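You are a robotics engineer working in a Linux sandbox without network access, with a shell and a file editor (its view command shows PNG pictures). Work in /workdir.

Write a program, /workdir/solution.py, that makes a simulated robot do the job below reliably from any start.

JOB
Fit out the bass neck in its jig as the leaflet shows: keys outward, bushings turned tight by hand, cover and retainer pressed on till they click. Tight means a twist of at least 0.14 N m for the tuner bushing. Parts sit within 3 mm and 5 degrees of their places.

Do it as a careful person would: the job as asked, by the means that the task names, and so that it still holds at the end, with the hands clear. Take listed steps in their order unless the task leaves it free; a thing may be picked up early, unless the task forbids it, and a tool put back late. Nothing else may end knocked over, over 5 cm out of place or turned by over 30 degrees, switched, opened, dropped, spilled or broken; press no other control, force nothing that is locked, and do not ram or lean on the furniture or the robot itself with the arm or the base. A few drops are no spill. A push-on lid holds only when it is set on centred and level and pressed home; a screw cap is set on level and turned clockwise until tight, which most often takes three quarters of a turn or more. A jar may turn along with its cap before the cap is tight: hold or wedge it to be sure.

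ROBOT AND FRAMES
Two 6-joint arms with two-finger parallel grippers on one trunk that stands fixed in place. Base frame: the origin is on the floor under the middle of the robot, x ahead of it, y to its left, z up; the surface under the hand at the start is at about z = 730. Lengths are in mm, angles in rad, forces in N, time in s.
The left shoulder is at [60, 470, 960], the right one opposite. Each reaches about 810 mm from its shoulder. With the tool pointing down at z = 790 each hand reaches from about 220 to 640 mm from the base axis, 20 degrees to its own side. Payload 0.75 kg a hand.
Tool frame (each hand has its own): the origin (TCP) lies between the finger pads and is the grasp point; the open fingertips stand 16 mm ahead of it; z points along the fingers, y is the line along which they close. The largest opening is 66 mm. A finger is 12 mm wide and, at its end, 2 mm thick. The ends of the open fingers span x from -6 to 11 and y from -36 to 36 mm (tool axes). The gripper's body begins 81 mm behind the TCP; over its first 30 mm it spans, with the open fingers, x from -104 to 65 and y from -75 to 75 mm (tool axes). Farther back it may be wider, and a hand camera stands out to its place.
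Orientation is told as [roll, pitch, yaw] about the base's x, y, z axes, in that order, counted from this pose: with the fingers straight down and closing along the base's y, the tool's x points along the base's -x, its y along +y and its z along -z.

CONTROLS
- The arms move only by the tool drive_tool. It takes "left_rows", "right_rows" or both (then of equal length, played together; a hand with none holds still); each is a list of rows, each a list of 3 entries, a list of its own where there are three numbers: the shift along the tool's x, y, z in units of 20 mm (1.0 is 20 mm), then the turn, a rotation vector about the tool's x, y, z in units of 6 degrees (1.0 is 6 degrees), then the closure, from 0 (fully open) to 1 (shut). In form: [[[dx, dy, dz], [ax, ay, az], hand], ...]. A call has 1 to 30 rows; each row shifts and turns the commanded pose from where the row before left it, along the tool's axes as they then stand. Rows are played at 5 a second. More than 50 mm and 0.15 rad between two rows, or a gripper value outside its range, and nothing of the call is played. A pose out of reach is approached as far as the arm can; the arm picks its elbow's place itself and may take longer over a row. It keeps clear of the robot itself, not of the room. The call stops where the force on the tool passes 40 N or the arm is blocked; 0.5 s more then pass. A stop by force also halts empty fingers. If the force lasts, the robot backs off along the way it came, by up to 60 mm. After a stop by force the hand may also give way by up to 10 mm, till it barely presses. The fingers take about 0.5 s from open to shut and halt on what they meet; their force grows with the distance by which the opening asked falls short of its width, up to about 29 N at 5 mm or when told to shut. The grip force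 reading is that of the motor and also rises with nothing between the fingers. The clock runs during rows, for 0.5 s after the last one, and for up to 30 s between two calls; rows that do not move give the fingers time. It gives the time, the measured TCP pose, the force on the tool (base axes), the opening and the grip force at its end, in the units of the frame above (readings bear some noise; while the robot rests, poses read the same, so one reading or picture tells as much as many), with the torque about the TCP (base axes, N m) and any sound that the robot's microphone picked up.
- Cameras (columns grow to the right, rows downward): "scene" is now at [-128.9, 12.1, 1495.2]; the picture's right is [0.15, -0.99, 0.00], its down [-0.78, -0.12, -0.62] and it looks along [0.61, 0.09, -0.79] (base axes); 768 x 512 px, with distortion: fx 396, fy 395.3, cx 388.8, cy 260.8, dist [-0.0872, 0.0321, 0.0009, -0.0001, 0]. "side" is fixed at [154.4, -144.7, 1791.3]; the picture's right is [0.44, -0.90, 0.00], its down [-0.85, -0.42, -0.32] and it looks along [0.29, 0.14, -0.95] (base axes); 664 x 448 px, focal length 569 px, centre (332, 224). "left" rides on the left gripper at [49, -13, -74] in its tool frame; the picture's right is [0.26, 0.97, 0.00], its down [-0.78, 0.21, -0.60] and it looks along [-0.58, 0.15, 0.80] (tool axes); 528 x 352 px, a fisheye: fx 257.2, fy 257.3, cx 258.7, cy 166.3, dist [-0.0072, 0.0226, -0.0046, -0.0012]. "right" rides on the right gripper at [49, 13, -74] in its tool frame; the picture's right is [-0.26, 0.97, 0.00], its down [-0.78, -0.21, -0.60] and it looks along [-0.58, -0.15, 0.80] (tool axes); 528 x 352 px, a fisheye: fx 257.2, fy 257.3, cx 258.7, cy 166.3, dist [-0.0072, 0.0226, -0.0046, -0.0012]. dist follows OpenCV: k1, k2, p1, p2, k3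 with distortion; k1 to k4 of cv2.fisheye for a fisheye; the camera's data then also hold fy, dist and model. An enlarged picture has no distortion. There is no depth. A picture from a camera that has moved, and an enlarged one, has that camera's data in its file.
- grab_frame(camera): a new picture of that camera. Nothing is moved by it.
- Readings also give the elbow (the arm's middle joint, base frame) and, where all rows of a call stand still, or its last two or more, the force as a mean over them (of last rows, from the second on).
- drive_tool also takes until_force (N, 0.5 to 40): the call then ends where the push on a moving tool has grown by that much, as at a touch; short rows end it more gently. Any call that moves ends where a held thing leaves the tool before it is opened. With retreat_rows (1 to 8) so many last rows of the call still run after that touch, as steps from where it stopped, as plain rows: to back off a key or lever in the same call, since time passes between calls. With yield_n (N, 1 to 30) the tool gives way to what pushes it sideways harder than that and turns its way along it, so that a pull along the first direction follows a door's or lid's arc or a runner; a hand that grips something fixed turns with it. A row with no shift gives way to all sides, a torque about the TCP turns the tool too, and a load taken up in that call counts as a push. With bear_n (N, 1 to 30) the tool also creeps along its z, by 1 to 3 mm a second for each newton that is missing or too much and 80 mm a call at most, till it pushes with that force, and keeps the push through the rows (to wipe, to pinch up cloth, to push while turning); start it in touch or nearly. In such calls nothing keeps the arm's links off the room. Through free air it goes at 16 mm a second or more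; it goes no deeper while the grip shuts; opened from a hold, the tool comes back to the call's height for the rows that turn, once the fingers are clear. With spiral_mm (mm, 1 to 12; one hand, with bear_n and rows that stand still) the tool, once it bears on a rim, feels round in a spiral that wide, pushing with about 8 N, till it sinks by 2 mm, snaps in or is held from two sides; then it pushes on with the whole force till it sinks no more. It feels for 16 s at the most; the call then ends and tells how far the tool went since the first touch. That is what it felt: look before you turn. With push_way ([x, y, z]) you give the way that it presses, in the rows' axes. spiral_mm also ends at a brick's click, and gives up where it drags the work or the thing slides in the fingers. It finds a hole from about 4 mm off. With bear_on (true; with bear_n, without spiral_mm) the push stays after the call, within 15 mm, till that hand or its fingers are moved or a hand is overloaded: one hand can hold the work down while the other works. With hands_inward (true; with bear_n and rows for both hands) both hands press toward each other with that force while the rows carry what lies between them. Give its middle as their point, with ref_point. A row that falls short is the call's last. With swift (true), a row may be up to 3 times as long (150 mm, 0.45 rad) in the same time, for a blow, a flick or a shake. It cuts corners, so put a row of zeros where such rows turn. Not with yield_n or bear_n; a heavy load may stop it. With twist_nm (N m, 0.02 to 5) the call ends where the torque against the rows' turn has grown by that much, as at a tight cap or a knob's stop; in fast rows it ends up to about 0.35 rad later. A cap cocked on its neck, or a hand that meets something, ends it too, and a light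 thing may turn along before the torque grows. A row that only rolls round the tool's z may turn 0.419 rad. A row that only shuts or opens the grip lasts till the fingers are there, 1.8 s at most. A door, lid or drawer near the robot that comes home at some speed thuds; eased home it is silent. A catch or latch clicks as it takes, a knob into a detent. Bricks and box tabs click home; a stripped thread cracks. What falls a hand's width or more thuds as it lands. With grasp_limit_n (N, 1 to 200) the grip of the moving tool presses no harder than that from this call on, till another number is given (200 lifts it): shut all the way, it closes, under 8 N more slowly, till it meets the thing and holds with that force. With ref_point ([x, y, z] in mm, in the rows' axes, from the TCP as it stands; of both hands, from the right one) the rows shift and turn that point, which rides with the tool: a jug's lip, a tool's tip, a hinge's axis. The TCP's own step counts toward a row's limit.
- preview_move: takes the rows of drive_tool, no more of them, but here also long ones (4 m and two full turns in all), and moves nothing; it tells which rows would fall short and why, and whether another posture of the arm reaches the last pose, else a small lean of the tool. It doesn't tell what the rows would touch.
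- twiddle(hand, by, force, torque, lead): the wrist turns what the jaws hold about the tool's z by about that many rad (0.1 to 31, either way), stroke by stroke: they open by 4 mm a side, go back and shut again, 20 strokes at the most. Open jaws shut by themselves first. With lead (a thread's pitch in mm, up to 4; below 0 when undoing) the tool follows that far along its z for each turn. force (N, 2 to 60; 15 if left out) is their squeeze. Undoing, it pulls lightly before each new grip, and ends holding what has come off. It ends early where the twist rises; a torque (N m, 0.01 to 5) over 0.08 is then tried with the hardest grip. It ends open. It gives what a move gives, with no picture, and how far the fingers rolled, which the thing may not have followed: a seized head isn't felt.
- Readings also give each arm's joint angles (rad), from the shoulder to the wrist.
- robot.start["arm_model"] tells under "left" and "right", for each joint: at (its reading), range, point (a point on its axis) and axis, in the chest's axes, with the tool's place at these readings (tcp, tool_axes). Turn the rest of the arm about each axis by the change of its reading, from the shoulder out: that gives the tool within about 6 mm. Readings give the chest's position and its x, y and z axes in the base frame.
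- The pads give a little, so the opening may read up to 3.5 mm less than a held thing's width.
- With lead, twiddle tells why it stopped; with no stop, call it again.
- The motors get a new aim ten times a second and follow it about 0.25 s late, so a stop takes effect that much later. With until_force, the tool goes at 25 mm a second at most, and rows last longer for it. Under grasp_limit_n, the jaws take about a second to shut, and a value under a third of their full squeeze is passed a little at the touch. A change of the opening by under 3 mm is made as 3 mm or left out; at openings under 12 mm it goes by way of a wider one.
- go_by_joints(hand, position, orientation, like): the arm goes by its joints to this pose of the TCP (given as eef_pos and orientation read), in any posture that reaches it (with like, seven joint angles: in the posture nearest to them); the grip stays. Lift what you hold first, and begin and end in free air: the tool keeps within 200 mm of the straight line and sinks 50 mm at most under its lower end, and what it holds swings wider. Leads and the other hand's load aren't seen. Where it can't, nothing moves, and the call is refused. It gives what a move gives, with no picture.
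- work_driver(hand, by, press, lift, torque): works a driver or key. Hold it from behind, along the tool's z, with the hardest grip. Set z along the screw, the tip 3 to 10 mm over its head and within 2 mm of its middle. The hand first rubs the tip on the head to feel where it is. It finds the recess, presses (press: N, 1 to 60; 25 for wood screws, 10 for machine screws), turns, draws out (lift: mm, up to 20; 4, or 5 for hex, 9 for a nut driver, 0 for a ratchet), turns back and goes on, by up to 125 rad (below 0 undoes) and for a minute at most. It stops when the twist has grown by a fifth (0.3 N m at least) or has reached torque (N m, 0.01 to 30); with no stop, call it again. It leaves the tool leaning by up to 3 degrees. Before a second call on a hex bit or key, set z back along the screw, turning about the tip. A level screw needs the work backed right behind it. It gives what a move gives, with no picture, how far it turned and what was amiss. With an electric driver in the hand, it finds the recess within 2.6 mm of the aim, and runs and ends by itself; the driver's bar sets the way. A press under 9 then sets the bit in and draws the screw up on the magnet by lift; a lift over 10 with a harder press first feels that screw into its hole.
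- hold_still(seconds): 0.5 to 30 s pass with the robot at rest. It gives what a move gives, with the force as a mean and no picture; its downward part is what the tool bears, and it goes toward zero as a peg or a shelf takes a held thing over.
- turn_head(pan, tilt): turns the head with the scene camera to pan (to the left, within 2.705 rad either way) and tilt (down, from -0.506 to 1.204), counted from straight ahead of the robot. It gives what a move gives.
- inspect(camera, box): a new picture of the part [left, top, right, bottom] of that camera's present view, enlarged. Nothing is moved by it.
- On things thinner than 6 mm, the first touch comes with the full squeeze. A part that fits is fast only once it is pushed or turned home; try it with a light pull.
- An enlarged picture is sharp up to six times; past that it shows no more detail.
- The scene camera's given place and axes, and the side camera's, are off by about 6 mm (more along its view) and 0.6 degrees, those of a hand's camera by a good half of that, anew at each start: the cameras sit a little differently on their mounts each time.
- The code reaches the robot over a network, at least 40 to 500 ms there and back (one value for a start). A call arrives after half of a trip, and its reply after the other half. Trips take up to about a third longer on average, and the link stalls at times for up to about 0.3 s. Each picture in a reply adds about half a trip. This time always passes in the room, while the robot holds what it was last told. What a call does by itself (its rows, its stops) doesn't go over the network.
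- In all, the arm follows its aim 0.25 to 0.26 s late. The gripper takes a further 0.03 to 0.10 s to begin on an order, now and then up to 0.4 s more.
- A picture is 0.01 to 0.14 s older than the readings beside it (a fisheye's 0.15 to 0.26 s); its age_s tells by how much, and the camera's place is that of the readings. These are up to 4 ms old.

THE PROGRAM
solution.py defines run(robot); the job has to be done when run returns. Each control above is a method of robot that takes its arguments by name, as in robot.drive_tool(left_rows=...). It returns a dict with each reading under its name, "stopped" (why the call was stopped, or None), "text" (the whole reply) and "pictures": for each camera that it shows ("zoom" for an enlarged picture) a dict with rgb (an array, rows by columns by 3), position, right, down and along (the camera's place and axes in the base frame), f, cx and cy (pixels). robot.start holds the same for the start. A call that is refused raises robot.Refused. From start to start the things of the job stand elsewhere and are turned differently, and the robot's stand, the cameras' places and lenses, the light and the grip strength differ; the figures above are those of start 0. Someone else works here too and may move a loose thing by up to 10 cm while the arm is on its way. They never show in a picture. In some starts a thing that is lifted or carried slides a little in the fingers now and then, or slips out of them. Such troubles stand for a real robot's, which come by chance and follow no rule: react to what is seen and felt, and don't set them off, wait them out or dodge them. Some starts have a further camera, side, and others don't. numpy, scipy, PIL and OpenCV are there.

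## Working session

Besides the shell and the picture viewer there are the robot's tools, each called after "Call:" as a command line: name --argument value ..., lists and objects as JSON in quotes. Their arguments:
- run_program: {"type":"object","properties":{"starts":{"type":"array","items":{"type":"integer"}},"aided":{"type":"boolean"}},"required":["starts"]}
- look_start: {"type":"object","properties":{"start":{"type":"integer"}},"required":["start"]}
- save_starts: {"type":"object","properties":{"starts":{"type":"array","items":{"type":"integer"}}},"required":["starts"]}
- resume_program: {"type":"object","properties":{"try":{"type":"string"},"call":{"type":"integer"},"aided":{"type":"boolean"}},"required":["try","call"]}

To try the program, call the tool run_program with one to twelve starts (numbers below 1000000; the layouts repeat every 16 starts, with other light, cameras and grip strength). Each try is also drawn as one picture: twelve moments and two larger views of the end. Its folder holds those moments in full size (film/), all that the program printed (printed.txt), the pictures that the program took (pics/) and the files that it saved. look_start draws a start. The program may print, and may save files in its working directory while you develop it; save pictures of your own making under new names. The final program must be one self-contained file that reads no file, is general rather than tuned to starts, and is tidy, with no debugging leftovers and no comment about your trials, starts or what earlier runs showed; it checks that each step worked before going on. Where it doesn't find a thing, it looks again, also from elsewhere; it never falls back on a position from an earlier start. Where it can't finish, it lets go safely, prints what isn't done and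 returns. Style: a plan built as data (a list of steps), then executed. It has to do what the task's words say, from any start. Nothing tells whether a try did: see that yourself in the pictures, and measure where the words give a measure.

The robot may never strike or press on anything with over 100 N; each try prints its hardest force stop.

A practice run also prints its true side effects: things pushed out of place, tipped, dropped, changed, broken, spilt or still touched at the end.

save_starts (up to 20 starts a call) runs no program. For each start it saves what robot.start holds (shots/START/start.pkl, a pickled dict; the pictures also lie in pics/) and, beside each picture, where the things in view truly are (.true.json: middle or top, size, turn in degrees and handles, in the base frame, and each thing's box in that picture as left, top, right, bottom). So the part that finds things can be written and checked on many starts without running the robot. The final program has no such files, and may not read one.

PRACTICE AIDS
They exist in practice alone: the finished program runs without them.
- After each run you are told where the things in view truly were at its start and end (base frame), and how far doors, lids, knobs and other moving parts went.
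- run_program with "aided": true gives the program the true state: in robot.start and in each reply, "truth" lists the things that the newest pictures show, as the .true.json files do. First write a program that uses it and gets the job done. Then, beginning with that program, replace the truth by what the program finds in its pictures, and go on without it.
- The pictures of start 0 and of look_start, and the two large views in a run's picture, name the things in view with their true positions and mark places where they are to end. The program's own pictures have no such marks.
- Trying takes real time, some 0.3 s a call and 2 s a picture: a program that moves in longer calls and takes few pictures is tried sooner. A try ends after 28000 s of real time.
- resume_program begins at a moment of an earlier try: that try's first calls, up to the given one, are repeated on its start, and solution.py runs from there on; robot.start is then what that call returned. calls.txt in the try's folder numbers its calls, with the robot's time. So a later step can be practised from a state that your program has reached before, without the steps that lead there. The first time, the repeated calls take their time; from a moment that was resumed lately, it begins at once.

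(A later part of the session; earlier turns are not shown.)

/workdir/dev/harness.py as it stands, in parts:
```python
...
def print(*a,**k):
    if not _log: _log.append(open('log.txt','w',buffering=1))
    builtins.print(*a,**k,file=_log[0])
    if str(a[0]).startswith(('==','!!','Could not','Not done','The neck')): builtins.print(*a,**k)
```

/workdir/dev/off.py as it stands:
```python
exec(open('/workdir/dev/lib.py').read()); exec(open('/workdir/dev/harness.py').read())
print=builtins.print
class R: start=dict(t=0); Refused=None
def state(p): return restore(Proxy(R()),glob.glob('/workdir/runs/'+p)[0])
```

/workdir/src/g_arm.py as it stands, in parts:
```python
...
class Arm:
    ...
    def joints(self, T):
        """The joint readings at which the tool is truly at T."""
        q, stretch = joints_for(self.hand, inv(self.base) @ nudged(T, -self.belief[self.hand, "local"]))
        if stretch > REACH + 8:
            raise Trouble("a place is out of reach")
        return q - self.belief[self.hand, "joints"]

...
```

```bash
cd /workdir && cat src/g_arm.py; cat src/f_belief.py
```

```text
# ---------------------------------------------------------------------- arms

STIFFNESS = np.array([205.0, 205.0, 205.0, 150.0, 150.0, 150.0]) * 1000
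OPENING, REACH = 66.0, 597.0
LOCAL_DOUBT = spread(0.25, 0.25, 0.08, 0.08)


class Trouble(Exception):
    """A step did not go as planned; lost is a part that is not where it was thought to be."""

    def __init__(self, message, lost=None):
        super().__init__(message)
        self.lost = lost


def droop(hand, q):
    """How far the aim has to lead each joint to hold it, and how much more to move it."""
    T, axes, origins = chain(hand, q)
    weight = np.zeros(6)
    for mass, centre, n in ((0.8, origins[1:3].mean(0), 2), (0.9, origins[2:4].mean(0), 3),
                            (0.9, apply(T, (-8, 0, -115)), 6)):
        weight[:n] += (np.cross(centre - origins[:n], (0, 0, -9.81e-3 * mass)) * axes[:n]).sum(1)
    sag = np.array([0, -3, 0, 0, 0, 0]) - np.array([0, 2.65, 1.5, 6, 6, 0]) * weight
    friction = np.array([2.2, 10 + 1.2 * abs(weight[1]), 4.5, 2.5, 2.5, 2.5])
    return sag / 1000, friction / 1000


class Arm:
    """One arm. Poses are true ones in the kit's frame; aim is the robot's commanded pose."""

    def __init__(self, robot, hand, belief):
        self.robot, self.hand, self.belief = robot, hand, belief
        self.aim = tool_reading(robot.start, hand)
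        self.q = joints_for(hand, self.aim)[0]
        self.trim = np.zeros(6)
        self.load = np.zeros(6)
        self.closure = self.phase = 0.0
        self.held, self.clicks = None, 0
        self.parked = self.synced = False
        self.start_over(np.eye(4))
        self.read(robot.start)

    def read(self, reply):
        before, self.reply = self.q, reply
        self.q = joints_for(self.hand, tool_reading(reply, self.hand))[0]
        self.width = reply[self.hand + "_gripper_width"]
        self.force = np.array(reply.get(self.hand + "_mean force", reply[self.hand + "_ft_force"]))
        self.moment = np.array(reply[self.hand + "_moment"])
        for sound in re.findall(r"snap|click|pop", "".join(re.findall("heard.*", reply.get("text", "")))):
            self.clicks += -1 if sound == "pop" else 1
        kept = np.exp(-length(self.q - before) / 0.8)
        self.trim *= kept
        self.belief.values[self.hand, "local"] *= kept
        self.belief.fade((self.hand, "local"), kept, (1 - kept ** 2) * LOCAL_DOUBT)

    def start_over(self, base):
        """Take a rough pose of the robot's base; it and the arm's errors are yet to be learnt."""
        hand, A = self.hand, carry(apply(base, shoulder(self.hand)), base[:3, 3])
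        self.belief.set((hand, "base"), base, A @ spread(9, 8, 0.15, 0.7) @ A.T)
        self.belief.set((hand, "joints"), np.zeros(6), np.diag([0.018, 0.008, 0.008, 0.055, 0.05, 0.05]) ** 2)
        self.belief.set((hand, "mount"), mount(hand), spread(3.5, 3.5, 0.45, 0.45))
        self.belief.set((hand, "local"), np.zeros(6), LOCAL_DOUBT)
        self.oriented = False

    @property
    def base(self):
        return self.belief[self.hand, "base"]

    def heading(self, point):
        out = point - apply(self.base, shoulder(self.hand))
        return np.arctan2(out[1], out[0])

    def place_of(self, q):
        T = self.base @ chain(self.hand, q + self.belief[self.hand, "joints"])[0]
        return nudged(T, self.belief[self.hand, "local"])

    @property
    def tool(self):
        return self.place_of(self.q)

    def joints(self, T):
        """The joint readings at which the tool is truly at T."""
        q, stretch = joints_for(self.hand, inv(self.base) @ nudged(T, -self.belief[self.hand, "local"]))
        if stretch > REACH + 8:
            raise Trouble("a place is out of reach")
        return q - self.belief[self.hand, "joints"]

    def strain(self, T):
        """How awkward these tool poses are for the arm: 0 for easy, inf for out of reach."""
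        T = inv(self.base) @ T
        q, stretch = joints_for(self.hand, T)
        q, room = q - self.belief[self.hand, "joints"], elbow_room(self.hand, T)
        slack = np.minimum(q - JOINT_LOW, JOINT_HIGH - q).min(-1)
        cost = (np.maximum(0, 0.25 / (1 - (stretch / 606) ** 2) - 0.55) + (np.maximum(0, 0.35 - slack) / 0.35) ** 2
                + (np.maximum(0, 45 - room) / 25) ** 2 + 0.05 * q[..., 3] ** 2 + 0.03 * q[..., 5] ** 2)
        return np.where((stretch < REACH - 2) & (slack > 0) & (room > 15), cost, np.inf)

    def slopes(self, point):
        """How the tool's twist about a point depends on the entries of the belief."""
        base, hand = self.base, self.hand
        by_joints = jacobian(hand, self.q + self.belief[hand, "joints"], apply(inv(base), point))
        return {(hand, "base"): carry(base[:3, 3], point), (hand, "joints"): both(base[:3, :3]) @ by_joints,
                (hand, "local"): carry(self.tool[:3, 3], point)}

    def lead(self, q, way, wrench=0.0):
        """The aim that takes the joints to q from the given sides, exerting a wrench at the tool."""
        sag, friction = droop(self.hand, q)
        J = both(self.base[:3, :3]) @ jacobian(self.hand, q, chain(self.hand, q)[0][:3, 3])
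        return chain(self.hand, q + sag + way * friction + self.trim + J.T @ (self.load + wrench) / STIFFNESS)[0]

    def rows_to(self, aims):
        rows = []
        for aim in aims:
            step = inv(self.aim) @ aim
            shift, turn = step[:3, 3], rotvec(step[:3, :3])
            n = int(max(length(shift) / 49, length(turn) / 0.148)) + 1
            rows += [[(rot(-turn * k / n) @ shift / n / 20).tolist(), (turn / n / (6 * DEG)).tolist(), self.closure]
                     for k in range(n)]
            self.aim = aim
        return rows

    def play(self, aims, **options):
        """Play the rows through these aims; True if a stop that was asked for ended them."""
        rows = self.rows_to(aims)
        for k in range(0, len(rows), 30):
            self.read(self.robot.drive_tool(**{self.hand + "_rows": rows[k:k + 30]}, **options))
            why = self.reply["stopped"] or next((key for key in self.reply if "out of reach" in key), None)
            if why:
                self.aim, self.synced = tool_reading(self.reply, self.hand), False
                if "asked" not in why:
                    raise Trouble(why)
                self.aim = shifted(chain(self.hand, self.q + droop(self.hand, self.q)[0])[0], -3 * Z)
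                return True
        return False

    def follow(self, path, wrench=0.0, width=None, **options):
        """Go through these joint angles, one a row, and ease the joints.
        With a width, the fingers are set to it first, and the wrench ends with the path."""
        ways = np.clip(np.diff([self.q, *path], axis=0) / 0.001, -1, 1)
        aims = [self.lead(q, way, wrench) for q, way in zip(path, ways)]
        if width is not None:
            self.closure, wrench = float(np.clip(1 - width / OPENING, 0, 1)), 0.0
            aims.insert(0, self.aim)
        return self.play(aims + [aims[-1], self.lead(path[-1], 0.0, wrench)], **options)

    def line(self, T, step, start=None):
        """The joint angles along a straight move, with so many millimetres to a row."""
        start = self.tool if start is None else start
        twist = gap(start, T)
        n = int(max(length(twist[:3]) / step, length(twist[3:]) / min(0.12, step / 150))) + 1
        return [self.joints(nudged(start, k / n * twist)) for k in range(1, n + 1)]

    def raised(self, T, height, pull=0.0):
        """The joint angles for T lifted by a height and drawn in by a pull, or more where the arm is too short."""
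        T = shifted(T, height * Z)
        out = apply(T, -HAND * Z) - apply(self.base, shoulder(self.hand))
        pull = max(pull, (length(out) - REACH + 10) * (height > 0))
        q = self.joints(shifted(T, -unit(out) * pull))
        return np.clip(q, JOINT_LOW, JOINT_HIGH) if height > 0 or pull else q

    def paced(self, corners, step):
        """Joint angles, one a row, along a way through these, with a gentle start and end."""
        dense = np.vstack([np.linspace(a, b, 8, endpoint=False) for a, b in zip(corners, corners[1:])] + [corners[-1]])
        poses = [chain(self.hand, q)[0] for q in dense]
        rows = np.cumsum([0] + [max(length(twist[:3]) / step, length(twist[3:]) / min(0.135, step / 200)) + 1e-6
                                for twist in map(gap, poses, poses[1:])])
        counts = np.arange(1, int(rows[-1]) + 4)
        marks = np.cumsum(np.minimum(2.6, np.minimum(counts, counts[::-1])))
        return np.array([np.interp(marks / marks[-1] * rows[-1], rows, angles) for angles in dense.T]).T

    def move(self, T, step=15.0, **options):
        """Go straight to T, aiming a little past it in height because the joints stop short."""
        past = np.clip((T[2, 3] - self.tool[2, 3]) / 8, -1.0, 1.0)
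        self.follow(self.line(shifted(T, past * Z), step), **options)

    def settle(self, T, tolerance=0.7, tries=5, point=(0, 0, 0)):
        """Get a point of the tool to its place at T, by short runs from above that unstick the joints."""
        q = self.joints(T)
        inward = unit((apply(self.base, shoulder(self.hand)) - T[:3, 3]) * (1, 1, 0))
        back = self.joints(shifted(T, 5 * inward + 4 * np.cross(Z, inward) + 8 * Z))
        for n in range(tries + 1):
            miss = apply(T, point) - apply(self.tool, point)
            if n == tries or (length(miss * (1, 1, 0.5)) < tolerance and length(gap(self.tool, T)[3:]) < 0.02):
                return length(miss[:2])
            self.follow([back + (q - back) * share for share in (0, 0.35, 0.7, 1)])
            self.trim += np.clip(q - self.q, -0.01, 0.01) / (n + 1.7)

    def stir(self, T, radius, wrench):
        """Spiral out from T and back in the level plane while exerting a wrench."""
        self.phase += 2.4
        shares = (0.4, 0.6, 0.8, 1, 1, 1, 0.8, 0.6, 0.4, 0.2, 0)
        self.follow([self.joints(shifted(T, radius * share * rz(self.phase + 1.3 * k) @ X))
                     for k, share in enumerate(shares)], wrench)

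    def wiggle(self, T, radius, wrench):
        """Go to and fro across T in the level plane, on ever new lines, while exerting a wrench."""
        self.phase += 0.7
        tips = [radius * rz(self.phase + 2.75 * k) @ X for k in range(7)] + [np.zeros(3)]
        self.follow([self.joints(shifted(T, tip)) for tip in np.repeat(tips, 2, 0)], wrench)

    def grip(self, width, force=200):
        """Open or close the fingers where the arm stands."""
        self.closure = float(np.clip(1 - width / OPENING, 0, 1))
        self.play([self.aim] * (3 if width else 5), grasp_limit_n=force)

    def jump(self, T):
        """Go by the joints to T, which also makes the commanded pose known exactly."""
        aim = self.lead(self.joints(T), 0.0)
        angles = Rotation.from_matrix(aim[:3, :3] @ DOWN).as_euler("xyz")
        self.read(self.robot.go_by_joints(hand=self.hand, position=aim[:3, 3].tolist(), orientation=angles.tolist()))
        self.aim, self.synced = aim, True
# -------------------------------------------------------------------- belief


class Belief:
    """Poses and errors, six numbers each, that are estimated together by a Kalman filter."""

    def __init__(self):
        self.values, self.slots, self.cov = {}, {}, np.zeros((0, 0))

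    def __getitem__(self, key):
        return self.values[key]

    def set(self, key, value, cov):
        if key not in self.slots:
            self.slots[key] = slice(len(self.cov), len(self.cov) + 6)
            self.cov = np.pad(self.cov, (0, 6))
        self.values[key] = np.array(value, float)
        self.fade(key, 0.0, cov)

    def forget(self, key):
        gone = np.r_[self.slots.pop(key)]
        del self.values[key]
        self.cov = np.delete(np.delete(self.cov, gone, 0), gone, 1)
        self.slots = {key: slice(6 * k, 6 * k + 6) for k, key in enumerate(self.slots)}

    def fade(self, key, kept, cov):
        """Keep only a share of what is known about an entry, and add new doubt."""
        slot = self.slots[key]
        self.cov[slot] *= kept
        self.cov[:, slot] *= kept
        self.cov[slot, slot] += cov

    def matrix(self, slopes):
        H = np.zeros((6, len(self.cov)))
        for key, slope in slopes.items():
            H[:, self.slots[key]] = slope
        return H

    def doubt(self, slopes):
        """The covariance of a twist that depends on the entries by these slopes."""
        H = self.matrix(slopes)
        return H @ self.cov @ H.T

    def learn(self, slopes, information, drive):
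        H = self.matrix(slopes)
        gain = self.cov @ H.T @ np.linalg.inv(np.eye(6) + information @ H @ self.cov @ H.T)
        change = gain @ drive
        self.cov = self.cov - gain @ information @ H @ self.cov
        self.cov = (self.cov + self.cov.T) / 2
        for key, slot in self.slots.items():
            value = self.values[key]
            self.values[key] = nudged(value, change[slot]) if value.ndim == 2 else value + change[slot]
```

```bash
cd /workdir
grep -h "washer " runs/052_start2{08,10,12}/log.txt | grep "@" | head -5; grep -n "step 18" runs/052_start222/log.txt | head; awk '/step 18/{f=1} f' runs/052_start222/log.txt | head -70 | cut -c1-190
```

```text
     washer 112*@(72,6,8) 112*@(72,174,8) 105*@(72,62,8) 98*@(72,118,8) 93*@(72,230,8)
     washer 142*@(94,-124,-0)
     washer 161*@(72,62,8) 160*@(72,6,8) 157*@(72,174,8) 156*@(72,118,8) 154*@(72,230,8) 50@(259,-572,0)
     washer 129*@(72,6,8) 121*@(72,62,8) 111*@(72,230,8) 108*@(72,118,8) 106*@(72,174,8)
700:#### step 18 set the nut in its slot call 804 t 2105.1
726:#### step 18 set the nut in its slot call 833 t 2174.8
749:#### step 18 set the nut in its slot call 853 t 2216.4
772:!! gave up at step 18 call 875
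#### step 18 set the nut in its slot call 804 t 2105.1
  [807] look r kit:0.94/611
  [809] look r kit:0.98/496
[809] examine nut [ -73. -387.  -11.] -> [('nut', array([ -73.4, -385.7,   -9.9]), 'up', array([0.  , 0.04, 1.  ]), 78)] ['nut:0.76/408 d[-0.41 0.05 0.14 | 0.5 2.5 0.1]'] calls 5 cpu 9.2
[809] t=2117.1 plan nut right final=False from [ -73. -386.  -10.] to [  -0. -220.    0.] tilt -10 -10 st [385, 501] w=5 d=1.5 poor=True cpu 1.4
  [811] look r kit:0.96/317 nut:0.80/734 d[0.43 -0.48 0.41 | -0.7 -2.4 0.2]
  [813] settle 2x [ 0.89  0.19 -0.41]
  [814] look r kit:0.91/265 nut:0.82/846
  [815] push [0.83 1.79 5.62] F [-1.   0.2 14.8] w 12.1 Mz 0.02 
  [816] move [-0.57  0.09 -0.27] F [ 1.8  2.8 -1. ]
  [817] look r kit:0.93/353 nut:0.79/770
  [818] settle 1x [-0.27 -0.62 -0.74]
  [819] push [1.   1.9  7.27] F [-4.1 -5.3  9.8] w 12.1 Mz -0.04 
  [820] move [-0.18 -0.34  0.24] F [-0.9 -0.9 -1.1]
  [821] look r kit:0.95/308 nut:0.80/762
  [823] settle 2x [-0.21 -0.62 -0.28]
  [824] push [1.81 1.76 7.33] F [-2.4 -4.1 15.2] w 12.1 Mz 0.01 
  [825] move [ 0.15 -0.44 -0.65] F [ 1.3  1.9 -0.8]
  [826] look r kit:0.91/311 nut:0.71/690
  [829] settle 3x [-0.16 -0.06  0.9 ]
  [830] push [2.56 3.27 7.01] F [-3.1 -3.1 13.6] w 12.1 Mz -0.05 
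  [831] move [-0.49 -0.43 -0.25] F [-0.3 -1.1 -1.5]
Could not set the nut in its slot: the fingers do not get round the nut.
!!   at call 831
  [832] grip 24 -> 24.2 0.1
-- checkpoint r833 call 833 t 2174.8
#### step 18 set the nut in its slot call 833 t 2174.8
[833] t=2174.8 plan nut right final=False from [ -73. -386.  -10.] to [  -0. -220.    0.] tilt 14 15 st [369, 479] w=45.3 d=2 poor=False cpu 1.0
  [835] look r kit:0.97/495 nut:0.72/721
  [836] settle 1x [ 0.09 -0.98  0.35]
  [837] look r kit:0.97/618 nut:0.70/760
  [838] push [1.93 0.9  7.56] F [-4.6 -9.2 15.2] w 50.8 Mz 0.04 
  [839] move [-0.16  0.2   0.08] F [ 1.   2.1 -1.6]
  [840] look r kit:0.97/545 nut:0.75/721
  [841] settle 1x [0.3  0.03 0.31]
  [842] push [3.03 2.21 8.97] F [-0.4 -5.5 20.1] w 50.8 Mz 0.11 
  [843] move [-0.04  0.29  0.38] F [ 2.7  3.2 -2.2]
  [844] look r kit:0.97/525 nut:0.74/725
  [845] settle 1x [-0.19 -0.41  0.44]
  [846] push [3.07 2.94 8.67] F [-3.7 -6.6 20.7] w 50.8 Mz 0.15 
  [847] move [-0.14 -0.19 -0.42] F [-0.9  1.7 -0.5]
  [848] look r kit:0.97/505 nut:0.73/733
  [849] settle 1x [-0.66 -0.42  0.57]
  [850] push [0.52 2.29 2.19] F [-1.9 -0.5  1.1] w 52.4 Mz 0.02 
  [851] move [0.15 0.82 0.19] F [ 2.3  1.9 -2.6]
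Could not set the nut in its slot: the fingers do not get round the nut.
!!   at call 851
  [852] grip 52 -> 52.4 0.1
-- checkpoint r853 call 853 t 2216.4
#### step 18 set the nut in its slot call 853 t 2216.4
[853] t=2216.4 plan nut right final=False from [ -73. -386.  -10.] to [  -0. -220.    0.] tilt -10 -10 st [380, 501] w=5 d=1.5 poor=True cpu 1.8
  [855] look r kit:0.98/350 nut:0.77/628
  [858] settle 3x [ 0.84  0.   -0.79]
  [859] look r kit:0.91/262 nut:0.81/850
  [860] push [1.57 1.98 5.9 ] F [-1.7 -2.3 12.4] w 12.1 Mz -0.00 
  [861] move [-0.08 -0.93 -1.03] F [ 0.2 -0.8 -0.9]
  [862] look r kit:0.93/313 nut:0.76/667
  [863] settle 1x [0.33 0.09 0.14]
  [864] push [1.84 1.55 7.44] F [-5.7 -5.5 18.5] w 11.8 Mz 0.01 
  [865] move [-0.74 -0.45 -0.86] F [-1.7 -1.  -2.1]
  [866] look r kit:0.93/305 nut:0.80/773
  [867] settle 1x [-0.01  0.7  -0.28]
  [868] push [2.32 3.2  7.43] F [-2.5 -3.  15.9] w 12.1 Mz -0.02 
  [869] move [-0.12  0.36  0.34] F [ 2.2  2.1 -0.7]
  [870] look r kit:0.95/379 nut:0.80/723
  [871] settle 1x [0.5  0.2  0.04]
  [872] push [2.74 3.04 7.35] F [-0.5 -1.1 18.2] w 12.1 Mz -0.00 
  [873] move [-0.73 -0.55  0.05] F [ 0.2  0.9 -0.7]
Could not set the nut in its slot: the fingers do not get round the nut.
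!!   at call 873
```

```bash
cd /workdir && dev/ov 052_start222 814,837,840,848 && echo ok
```

```text
[814, 837, 840, 848]
ok
```

View /tmp/a.png

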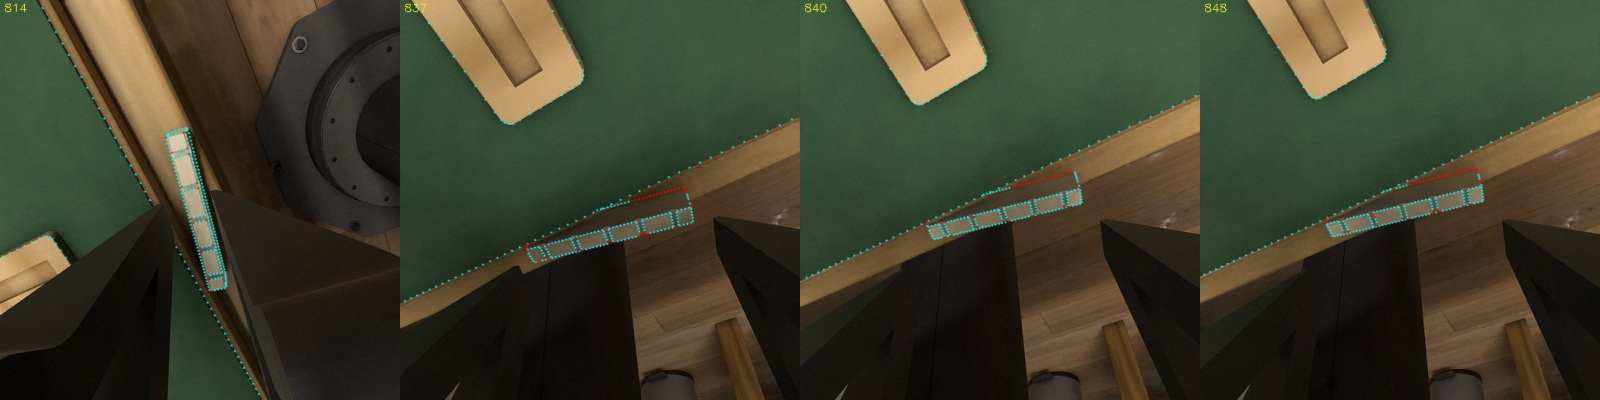

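```bash
cd /workdir && cat src/d_kin.py | sed -n 1,72p; python - <<'E'
import pickle,numpy as np
np.set_printoptions(precision=3,suppress=True,linewidth=200)
f=open('runs/052_start222/joints.pkl','rb')
while True:
    try: r=pickle.load(f)
    except EOFError: break
    if r['call'] in (813,815,819,836,838,841,842,846,849,850): print(r['call'],r['by'],'q0',r['q0'],'goal',r['path'][-1],'miss mrad',((r['q']-r['path'][-1])*1000).round(0),'trim',(r['trim']*1000).round(0))
E
```

```text
# ---------------------------------------------------------------- kinematics

SIDE = {"left": -1, "right": 1}
DOWN = np.diag([-1.0, 1.0, -1.0])
UPPER_ARM, FOREARM, HAND = np.array([59.55, 0, 300.0]), 300.0, 199.7
JOINT_LOW = np.array([-2.9, -1.65, 0.2, -2.9, 0.25, -2.85])
JOINT_HIGH = np.array([2.9, 1.208, 2.95, 2.9, 2.05, 2.85])
HAND_POINTS = np.array([[0, 0, -HAND], [-34, 48, -75], [-34, -48, -75], [25, 0, -70], [0, 0, 0]])
COLUMN_RADII, STAND_FRONT, STAND_TOP = np.array([92.0, 115, 115, 133, 90]), 206.0, 858.0


def shoulder(hand):
    return np.array([60.0, -470.0 * SIDE[hand], 960.0])


def chain(hand, q):
    """The tool's pose at these joint angles, with each joint's axis and a point on it."""
    s, base = SIDE[hand], shoulder(hand)
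    R0 = rz(s * q[0])
    R1 = R0 @ ry(q[1])
    R2 = R1 @ ry(q[2])
    R3 = R2 @ rz(s * q[3])
    R5 = R3 @ ry(q[4]) @ rz(s * q[5])
    elbow = base + R1 @ UPPER_ARM
    wrist = elbow + R2[:, 2] * FOREARM
    axes = np.array([s * Z, R0[:, 1], R0[:, 1], s * R2[:, 2], R3[:, 1], s * R5[:, 2]])
    return pose(R5, wrist + R5[:, 2] * HAND), axes, np.array([base, base, elbow, wrist, wrist, wrist])


def joints_for(hand, T):
    """The joint angles for tool poses, elbow up, and how far each wrist is from the shoulder."""
    s, R = SIDE[hand], T[..., :3, :3]
    w = T[..., :3, 3] - R[..., 2] * HAND - shoulder(hand)
    turn, out = np.arctan2(w[..., 1], w[..., 0]), np.hypot(w[..., 0], w[..., 1])
    stretch, upper, crook = np.hypot(out, w[..., 2]), length(UPPER_ARM), np.arctan2(UPPER_ARM[0], UPPER_ARM[2])
    bend = np.arccos(np.clip((stretch ** 2 - upper ** 2 - FOREARM ** 2) / (2 * upper * FOREARM), -1, 1))
    slope = np.arctan2(out, w[..., 2]) + np.arctan2(upper * np.sin(bend), FOREARM + upper * np.cos(bend))
    c, d, e, f = (v[..., None] for v in (np.cos(turn), np.sin(turn), np.cos(slope), np.sin(slope)))
    radial, second = c * R[..., 0, :] + d * R[..., 1, :], c * R[..., 1, :] - d * R[..., 0, :]
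    first, third = e * radial - f * R[..., 2, :], f * radial + e * R[..., 2, :]
    return np.stack([s * turn, slope - bend - crook, bend + crook, s * np.arctan2(second[..., 2], first[..., 2]),
                     np.arccos(np.clip(third[..., 2], -1, 1)), s * np.arctan2(third[..., 1], -third[..., 0])], -1), stretch


def elbow_room(hand, T):
    """How far a hand at these poses keeps from its shoulder's column and from the robot's stand."""
    points = np.swapaxes(T[..., :3, :3] @ HAND_POINTS.T, -1, -2) + T[..., None, :3, 3]
    column = np.linalg.norm((points - shoulder(hand))[..., :2], axis=-1) - COLUMN_RADII
    return np.minimum(column, np.maximum(points[..., 0] - STAND_FRONT, points[..., 2] - STAND_TOP)).min(-1)


def jacobian(hand, q, point):
    _, axes, origins = chain(hand, q)
    return np.vstack([np.cross(axes, point - origins).T, axes.T])


def mount(hand):
    """The hand camera's nominal pose in the tool frame."""
    s = SIDE[hand]
    along = unit(np.array([-0.5767, -0.154 * s, 0.8023]))
    right = unit(np.cross(Z, along) * -1)
    return pose(np.c_[right, np.cross(along, right), along], (49, 13 * s, -74))


def tool_reading(reply, hand):
    roll, pitch, yaw = reply[hand + "_orientation"]
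    return pose(rz(yaw) @ ry(pitch) @ rx(roll) @ DOWN, reply[hand + "_eef_pos"])


def tool_at(point, yaw=0.0, tilt=0.0):
    """The fingers point down, tipped by tilt toward the heading yaw."""
    return pose(rz(yaw) @ ry(-tilt) @ DOWN, point)
813 settle q0 [ 0.953  0.503  1.974 -0.056  0.829 -0.372] goal [ 0.953  0.507  1.97  -0.053  0.825 -0.375] miss mrad [-2.  1.  0. -0. -4. -3.] trim [ 0.  3. -2.  2. -2. -2.]
815 pick q0 [ 0.951  0.508  1.97  -0.053  0.821 -0.377] goal [ 0.956  0.53   1.973 -0.063  0.797 -0.361] miss mrad [  1. -14.  -2.   2.   9.  -2.] trim [ 1.  2. -2.  2. -0. -1.]
819 pick q0 [ 0.957  0.505  1.979 -0.063  0.812 -0.361] goal [ 0.957  0.531  1.979 -0.067  0.788 -0.356] miss mrad [  1. -19.  -2.  -0.  14.   2.] trim [ 1.  2. -4.  1.  3.  0.]
836 settle q0 [ 0.801  0.448  2.021  0.329  0.823 -2.381] goal [ 0.8    0.49   2.023  0.345  0.781 -2.401] miss mrad [-1. -1. -0. -3.  4.  5.] trim [0. 0. 0. 0. 0. 0.]
838 pick q0 [ 0.798  0.49   2.022  0.342  0.786 -2.396] goal [ 0.799  0.518  2.021  0.355  0.758 -2.414] miss mrad [ -1. -22.   1.  -6.  10.  -1.] trim [ 1.  0.  0.  2. -3. -3.]
841 settle q0 [ 0.797  0.458  2.023  0.34   0.805 -2.403] goal [ 0.799  0.491  2.023  0.348  0.783 -2.404] miss mrad [-0.  0. -2. -1.  3.  0.] trim [ 1.  0.  0.  2. -2. -3.]
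842 pick q0 [ 0.798  0.491  2.021  0.347  0.786 -2.403] goal [ 0.8    0.519  2.027  0.359  0.751 -2.417] miss mrad [ -2. -25.  -2.  -3.  11.  -3.] trim [ 1.  0.  1.  2. -4. -3.]
846 pick q0 [ 0.799  0.489  2.024  0.345  0.783 -2.403] goal [ 0.8    0.516  2.033  0.36   0.748 -2.419] miss mrad [ -4. -22.  -5.   4.  14. -12.] trim [ 0.  1.  0.  4. -4. -3.]
849 settle q0 [ 0.794  0.458  2.03   0.355  0.799 -2.423] goal [ 0.798  0.491  2.022  0.348  0.783 -2.404] miss mrad [-1. -2.  2.  3.  3.  1.] trim [ 0.  1.  0.  3. -3. -3.]
850 pick q0 [ 0.797  0.489  2.024  0.351  0.786 -2.403] goal [ 0.799  0.515  2.037  0.361  0.746 -2.421] miss mrad [ 3. -5. -3.  2.  1. -6.] trim [ 1.  2. -1.  2. -5. -3.]
```

```bash
cd /workdir && cp -r src /tmp/src_052 && cat dev/sub.py && cat src/b_shape.py | sed -n 1,142p && cat dev/p16.py
```

```text
def _p(f): return '/workdir/'+(f if '.' in f else f'src/{f}.py')
def sub(f,a,b):
    f=_p(f); s=open(f).read(); assert s.count(a)==1,(f,a,s.count(a)); open(f,'w').write(s.replace(a,b))
def cut(f,a,b,new):
    """replace from marker a up to (not including) marker b (None = end)"""
    f=_p(f); s=open(f).read(); assert s.count(a)==1,(f,a,s.count(a)); i=s.index(a); j=len(s) if b is None else s.index(b,i+1); open(f,'w').write(s[:i]+new+s[j:])
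# -------------------------------------------------------------------- shapes


def circle(radius, x=0.0, y=0.0, n=24):
    a = (np.arange(n) + 0.5) * 2 * np.pi / n
    return np.c_[x + radius * np.cos(a), y + radius * np.sin(a)]


def rounded(corners, radius):
    """An anticlockwise convex outline with its corners rounded off."""
    corners, out = np.asarray(corners, float), []
    for before, here, after in zip(np.roll(corners, 1, 0), corners, np.roll(corners, -1, 0)):
        u, v = unit(here - before), unit(after - here)
        turn = np.arctan2(u[0] * v[1] - u[1] * v[0], u @ v)
        centre = here + unit(v - u) * radius / np.cos(turn / 2)
        a = np.arctan2(-u[0], u[1]) + np.linspace(0, turn, 5)
        out.extend(centre + radius * np.c_[np.cos(a), np.sin(a)])
    return np.array(out)


def rectangle(x0, x1, y0, y1, radius=0.0):
    corners = np.array([[x0, y0], [x1, y0], [x1, y1], [x0, y1]], float)
    return rounded(corners, radius) if radius else corners


def ring(outline, z):
    return np.c_[outline, np.broadcast_to(z, len(outline))]


class Shape:
    """A rigid thing as convex solids, with points along the edges that a camera can see."""

    def __init__(self, step):
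        self.step = step
        self.solids = []
        self.rows = []

    def line(self, a, b, face, other_face, smooth=False, weight=1.0, bright=0):
        """An edge between two faces; seen from face, it is brighter on its left (1) or right (-1)."""
        a, b = np.asarray(a, float), np.asarray(b, float)
        size = length(b - a)
        n = max(1, int(round(size / self.step)))
        for k in range(n):
            self.rows.append(np.r_[a + (b - a) * (k + 0.5) / n, (b - a) / size, face, other_face,
                                   smooth, weight * size / n, bright])
        return self

    def mark(self, outline, z, weight=1.0, bright=0, face=Z):
        """The rim of a hole or an inlay in a level face."""
        points = ring(outline, z)
        for a, b in zip(points, np.roll(points, -1, 0)):
            self.line(a, b, face, face, weight=weight, bright=bright * face[2])
        return self

    def loft(self, lower, upper, weights=(1.0, 1.0, 1.0), bright=0):
        """A solid between two rings; weights tell how well its foot, sides and top rim show."""
        after, above = np.roll(lower, -1, 0), np.roll(upper, -1, 0)
        sides = unit(np.cross(above - lower, upper - after))
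        top = unit(np.cross(upper, above).sum(0))
        foot = -unit(np.cross(lower, after).sum(0))
        normals = np.vstack([sides, foot, top])
        corners = np.vstack([lower, upper])
        self.solids.append((normals, (corners @ normals.T).max(0), corners))
        for k, side in enumerate(sides):
            if weights[0]:
                self.line(lower[k], after[k], foot, side, weight=weights[0])
            if weights[1]:
                self.line(lower[k], upper[k], sides[k - 1], side, sides[k - 1] @ side > 0.8, weights[1])
            if weights[2]:
                self.line(upper[k], above[k], top, side, weight=weights[2], bright=bright)
        return self

    def prism(self, outline, z0, z1, weights=(1.0, 1.0, 1.0), bright=0):
        return self.loft(ring(outline, z0), ring(outline, z1), weights, bright)

    def distance(self, points):
        """About how far each point is outside the shape."""
        return np.min([(points @ normals.T - offsets).max(1) for normals, offsets, _ in self.solids], 0)

    def clearance(self, points, cap):
        """The same, but no more than cap, which is quicker."""
        near = ((self.boxes[:, 0] < points.max(0) + cap) & (self.boxes[:, 1] > points.min(0) - cap)).all(1)
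        least = np.full(len(points), float(cap))
        for k in np.flatnonzero(near):
            least = np.minimum(least, (self.solids[k][0] @ points.T - self.solids[k][1][:, None]).max(0))
        return least

    def inside(self, points, margin=0.0):
        return self.distance(points) < margin

    def done(self):
        """Pack the edge points, leaving out seams between solids that join flush."""
        rows = np.array(self.rows).reshape(-1, 15)
        P, A, B = rows[:, 0:3], rows[:, 6:9], rows[:, 9:12]
        seam = self.inside(P, -0.1)
        for one, two in ((A, B), (B, A)):
            beyond = P + 0.3 * unit(two - one * (one * two).sum(1, keepdims=True))
            flush = self.inside(beyond - 0.15 * one) & ~self.inside(beyond + 0.15 * one)
            seam |= flush & ((one * two).sum(1) < 0.8)
        self.rows = rows[~seam]
        self.corners = np.vstack([solid[2] for solid in self.solids] + [P])
        self.boxes = np.array([(c.min(0), c.max(0)) for _, _, c in self.solids])
        self.middle = (self.corners.min(0) + self.corners.max(0)) / 2
        self.radius = np.linalg.norm(self.corners - self.middle, axis=1).max()
        self.balls = [(c.mean(0), np.linalg.norm(c - c.mean(0), axis=1).max()) for _, _, c in self.solids]
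        return self

    def hides(self, points, eye, margin=-0.15):
        """Which points lie behind this shape as seen from eye (all in its own frame)."""
        hidden = np.zeros(len(points), bool)
        rays = eye - points
        squares = (rays * rays).sum(1)
        for (normals, offsets, _), (centre, radius) in zip(self.solids, self.balls):
            along = np.clip(((centre - points) * rays).sum(1) / squares, 0, 1)
            miss = points + along[:, None] * rays - centre
            near = np.flatnonzero(~hidden & ((miss * miss).sum(1) < (radius + margin + 1) ** 2))
            if len(near):
                room = offsets + margin - points[near] @ normals.T
                rate = rays[near] @ normals.T + 1e-9
                enter = np.where(rate < 0, room / rate, 0).max(1)
                leave = np.where(rate > 0, room / rate, 1).min(1)
                hidden[near] = np.maximum(enter, 0) < np.minimum(leave, 1)
        return hidden

    def showing(self, eye):
        """The edge points that face eye and that the shape itself does not hide."""
        rows = self.rows
        rays = eye - rows[:, 0:3]
        one, two = (rays * rows[:, 6:9]).sum(1) > 0, (rays * rows[:, 9:12]).sum(1) > 0
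        rows = rows[np.where(rows[:, 12] > 0, one != two, one | two)]
        return rows[~self.hides(rows[:, 0:3], eye)]


def joined(members):
    """Shapes at given poses as one."""
    whole = Shape(members[0][0].step)
    for shape, T in members:
        R, rows = T[:3, :3], shape.rows
        whole.solids += [(normals @ R.T, offsets + normals @ R.T @ T[:3, 3], apply(T, corners))
                         for normals, offsets, corners in shape.solids]
        whole.rows += list(np.c_[apply(T, rows[:, :3]), rows[:, 3:12] @ np.kron(np.eye(3), R.T), rows[:, 12:]])
    return whole.done()
# offline planning of all parts from the surveyed layouts
exec(open('/workdir/dev/off.py').read())
print_=print; print=lambda *a,**k: None if str(a[0]).startswith(('[',' ')) else print_(*a,**k)
for L in map(int,sys.argv[1:]):
    f,_=restore(Proxy(R()),f'/workdir/dev/state_L{L}.pkl'); out=[]; t0=time.time()
    def go(kind,goals,part=None):
        parts=f.parts(kind)
        if not parts: out.append('MISSING'+kind); return
        part=part or parts[0]; s=kind[0]
        for _ in range(6):
            j=Planner(f,part).plan(goals)
            if j is None: s+=f'!FAIL{part.T[:3,3].round()}{part.T[2,2]:.1f}'; break
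            s+=j.arm.hand[0].upper()+str(round(max(angle_between((T@j.grip)[:3,2],-Z) for T in (part.T,j.goal))/DEG))+':%d'%(max(joints_for(j.arm.hand,inv(j.arm.base)@T@j.grip)[1] for T in (part.T,j.goal))/10); s+='~'*int(j.poor); part.put(j.goal,np.eye(6)*.01)
            if j.final: break
        else: s+='!LOOP'
        if '!' in s: part.put(goals[0],np.eye(6)*.01)
        part.fitted=True; out.append(s); return j if '!' not in s else None
    for part in [t for t in f.things if t.kind in list(LOOSE)[1:] and covered(apply(t.T,t.shape.corners))]:
        spots=[T for T in f.roomy(SIDINGS,part) if not covered(ring(circle(30,*T[:2,3]),0))]; out.append(f'CLEAR{part.T[:2,3].round()}{len(spots)}')
        go(part.kind,[T@r for T in spots[:4] for r in KINDS[part.kind].rests[:12]],part); part.fitted=False; out.append(f'{part.T[:2,3].round()}')
    if os.environ.get('C'): print(L,*out); continue
    for k in range(5): go('tuner',f.vacant('tuner',POCKETS))
    for g in f.vacant('tuner',POCKETS): t=Thing('tuner',f.belief,g,np.eye(6)); t.fitted=True; f.things.append(t)
    go('neck',[NECK_HOME])
    for k in range(5): go('washer',f.posts('washer',FACE_Z,[0]))
    for k in range(5):
        j=go('bushing',f.posts('bushing',FACE_Z+WASHER_Z-TUBE_Z,TURNS[:4]))
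        if j:
            try: sp=Spanner(f,j.arm,j.goal); out[-1]+=f'/{sp.tilt/DEG:.0f}x{(sp.start-sp.end)/DEG:.0f}:%d'%(joints_for(j.arm.hand,inv(j.arm.base)@sp.tool(sp.end))[1]/10)
            except Trouble: out[-1]+='/FAIL'
    go('nut',[f.neck.T@at(0,NUT_Y,SLOT_Z,a) for a in (0,np.pi)]); go('cover',[f.neck.T@at(0,COVER_Y,HEAD_Z-TAB_Z)]); go('retainer',[f.neck.T@at(*RETAINER_XY,HEAD_Z-PIN_Z)])
    print(L,*out,f'{time.time()-t0:.0f}s',flush=True)
```

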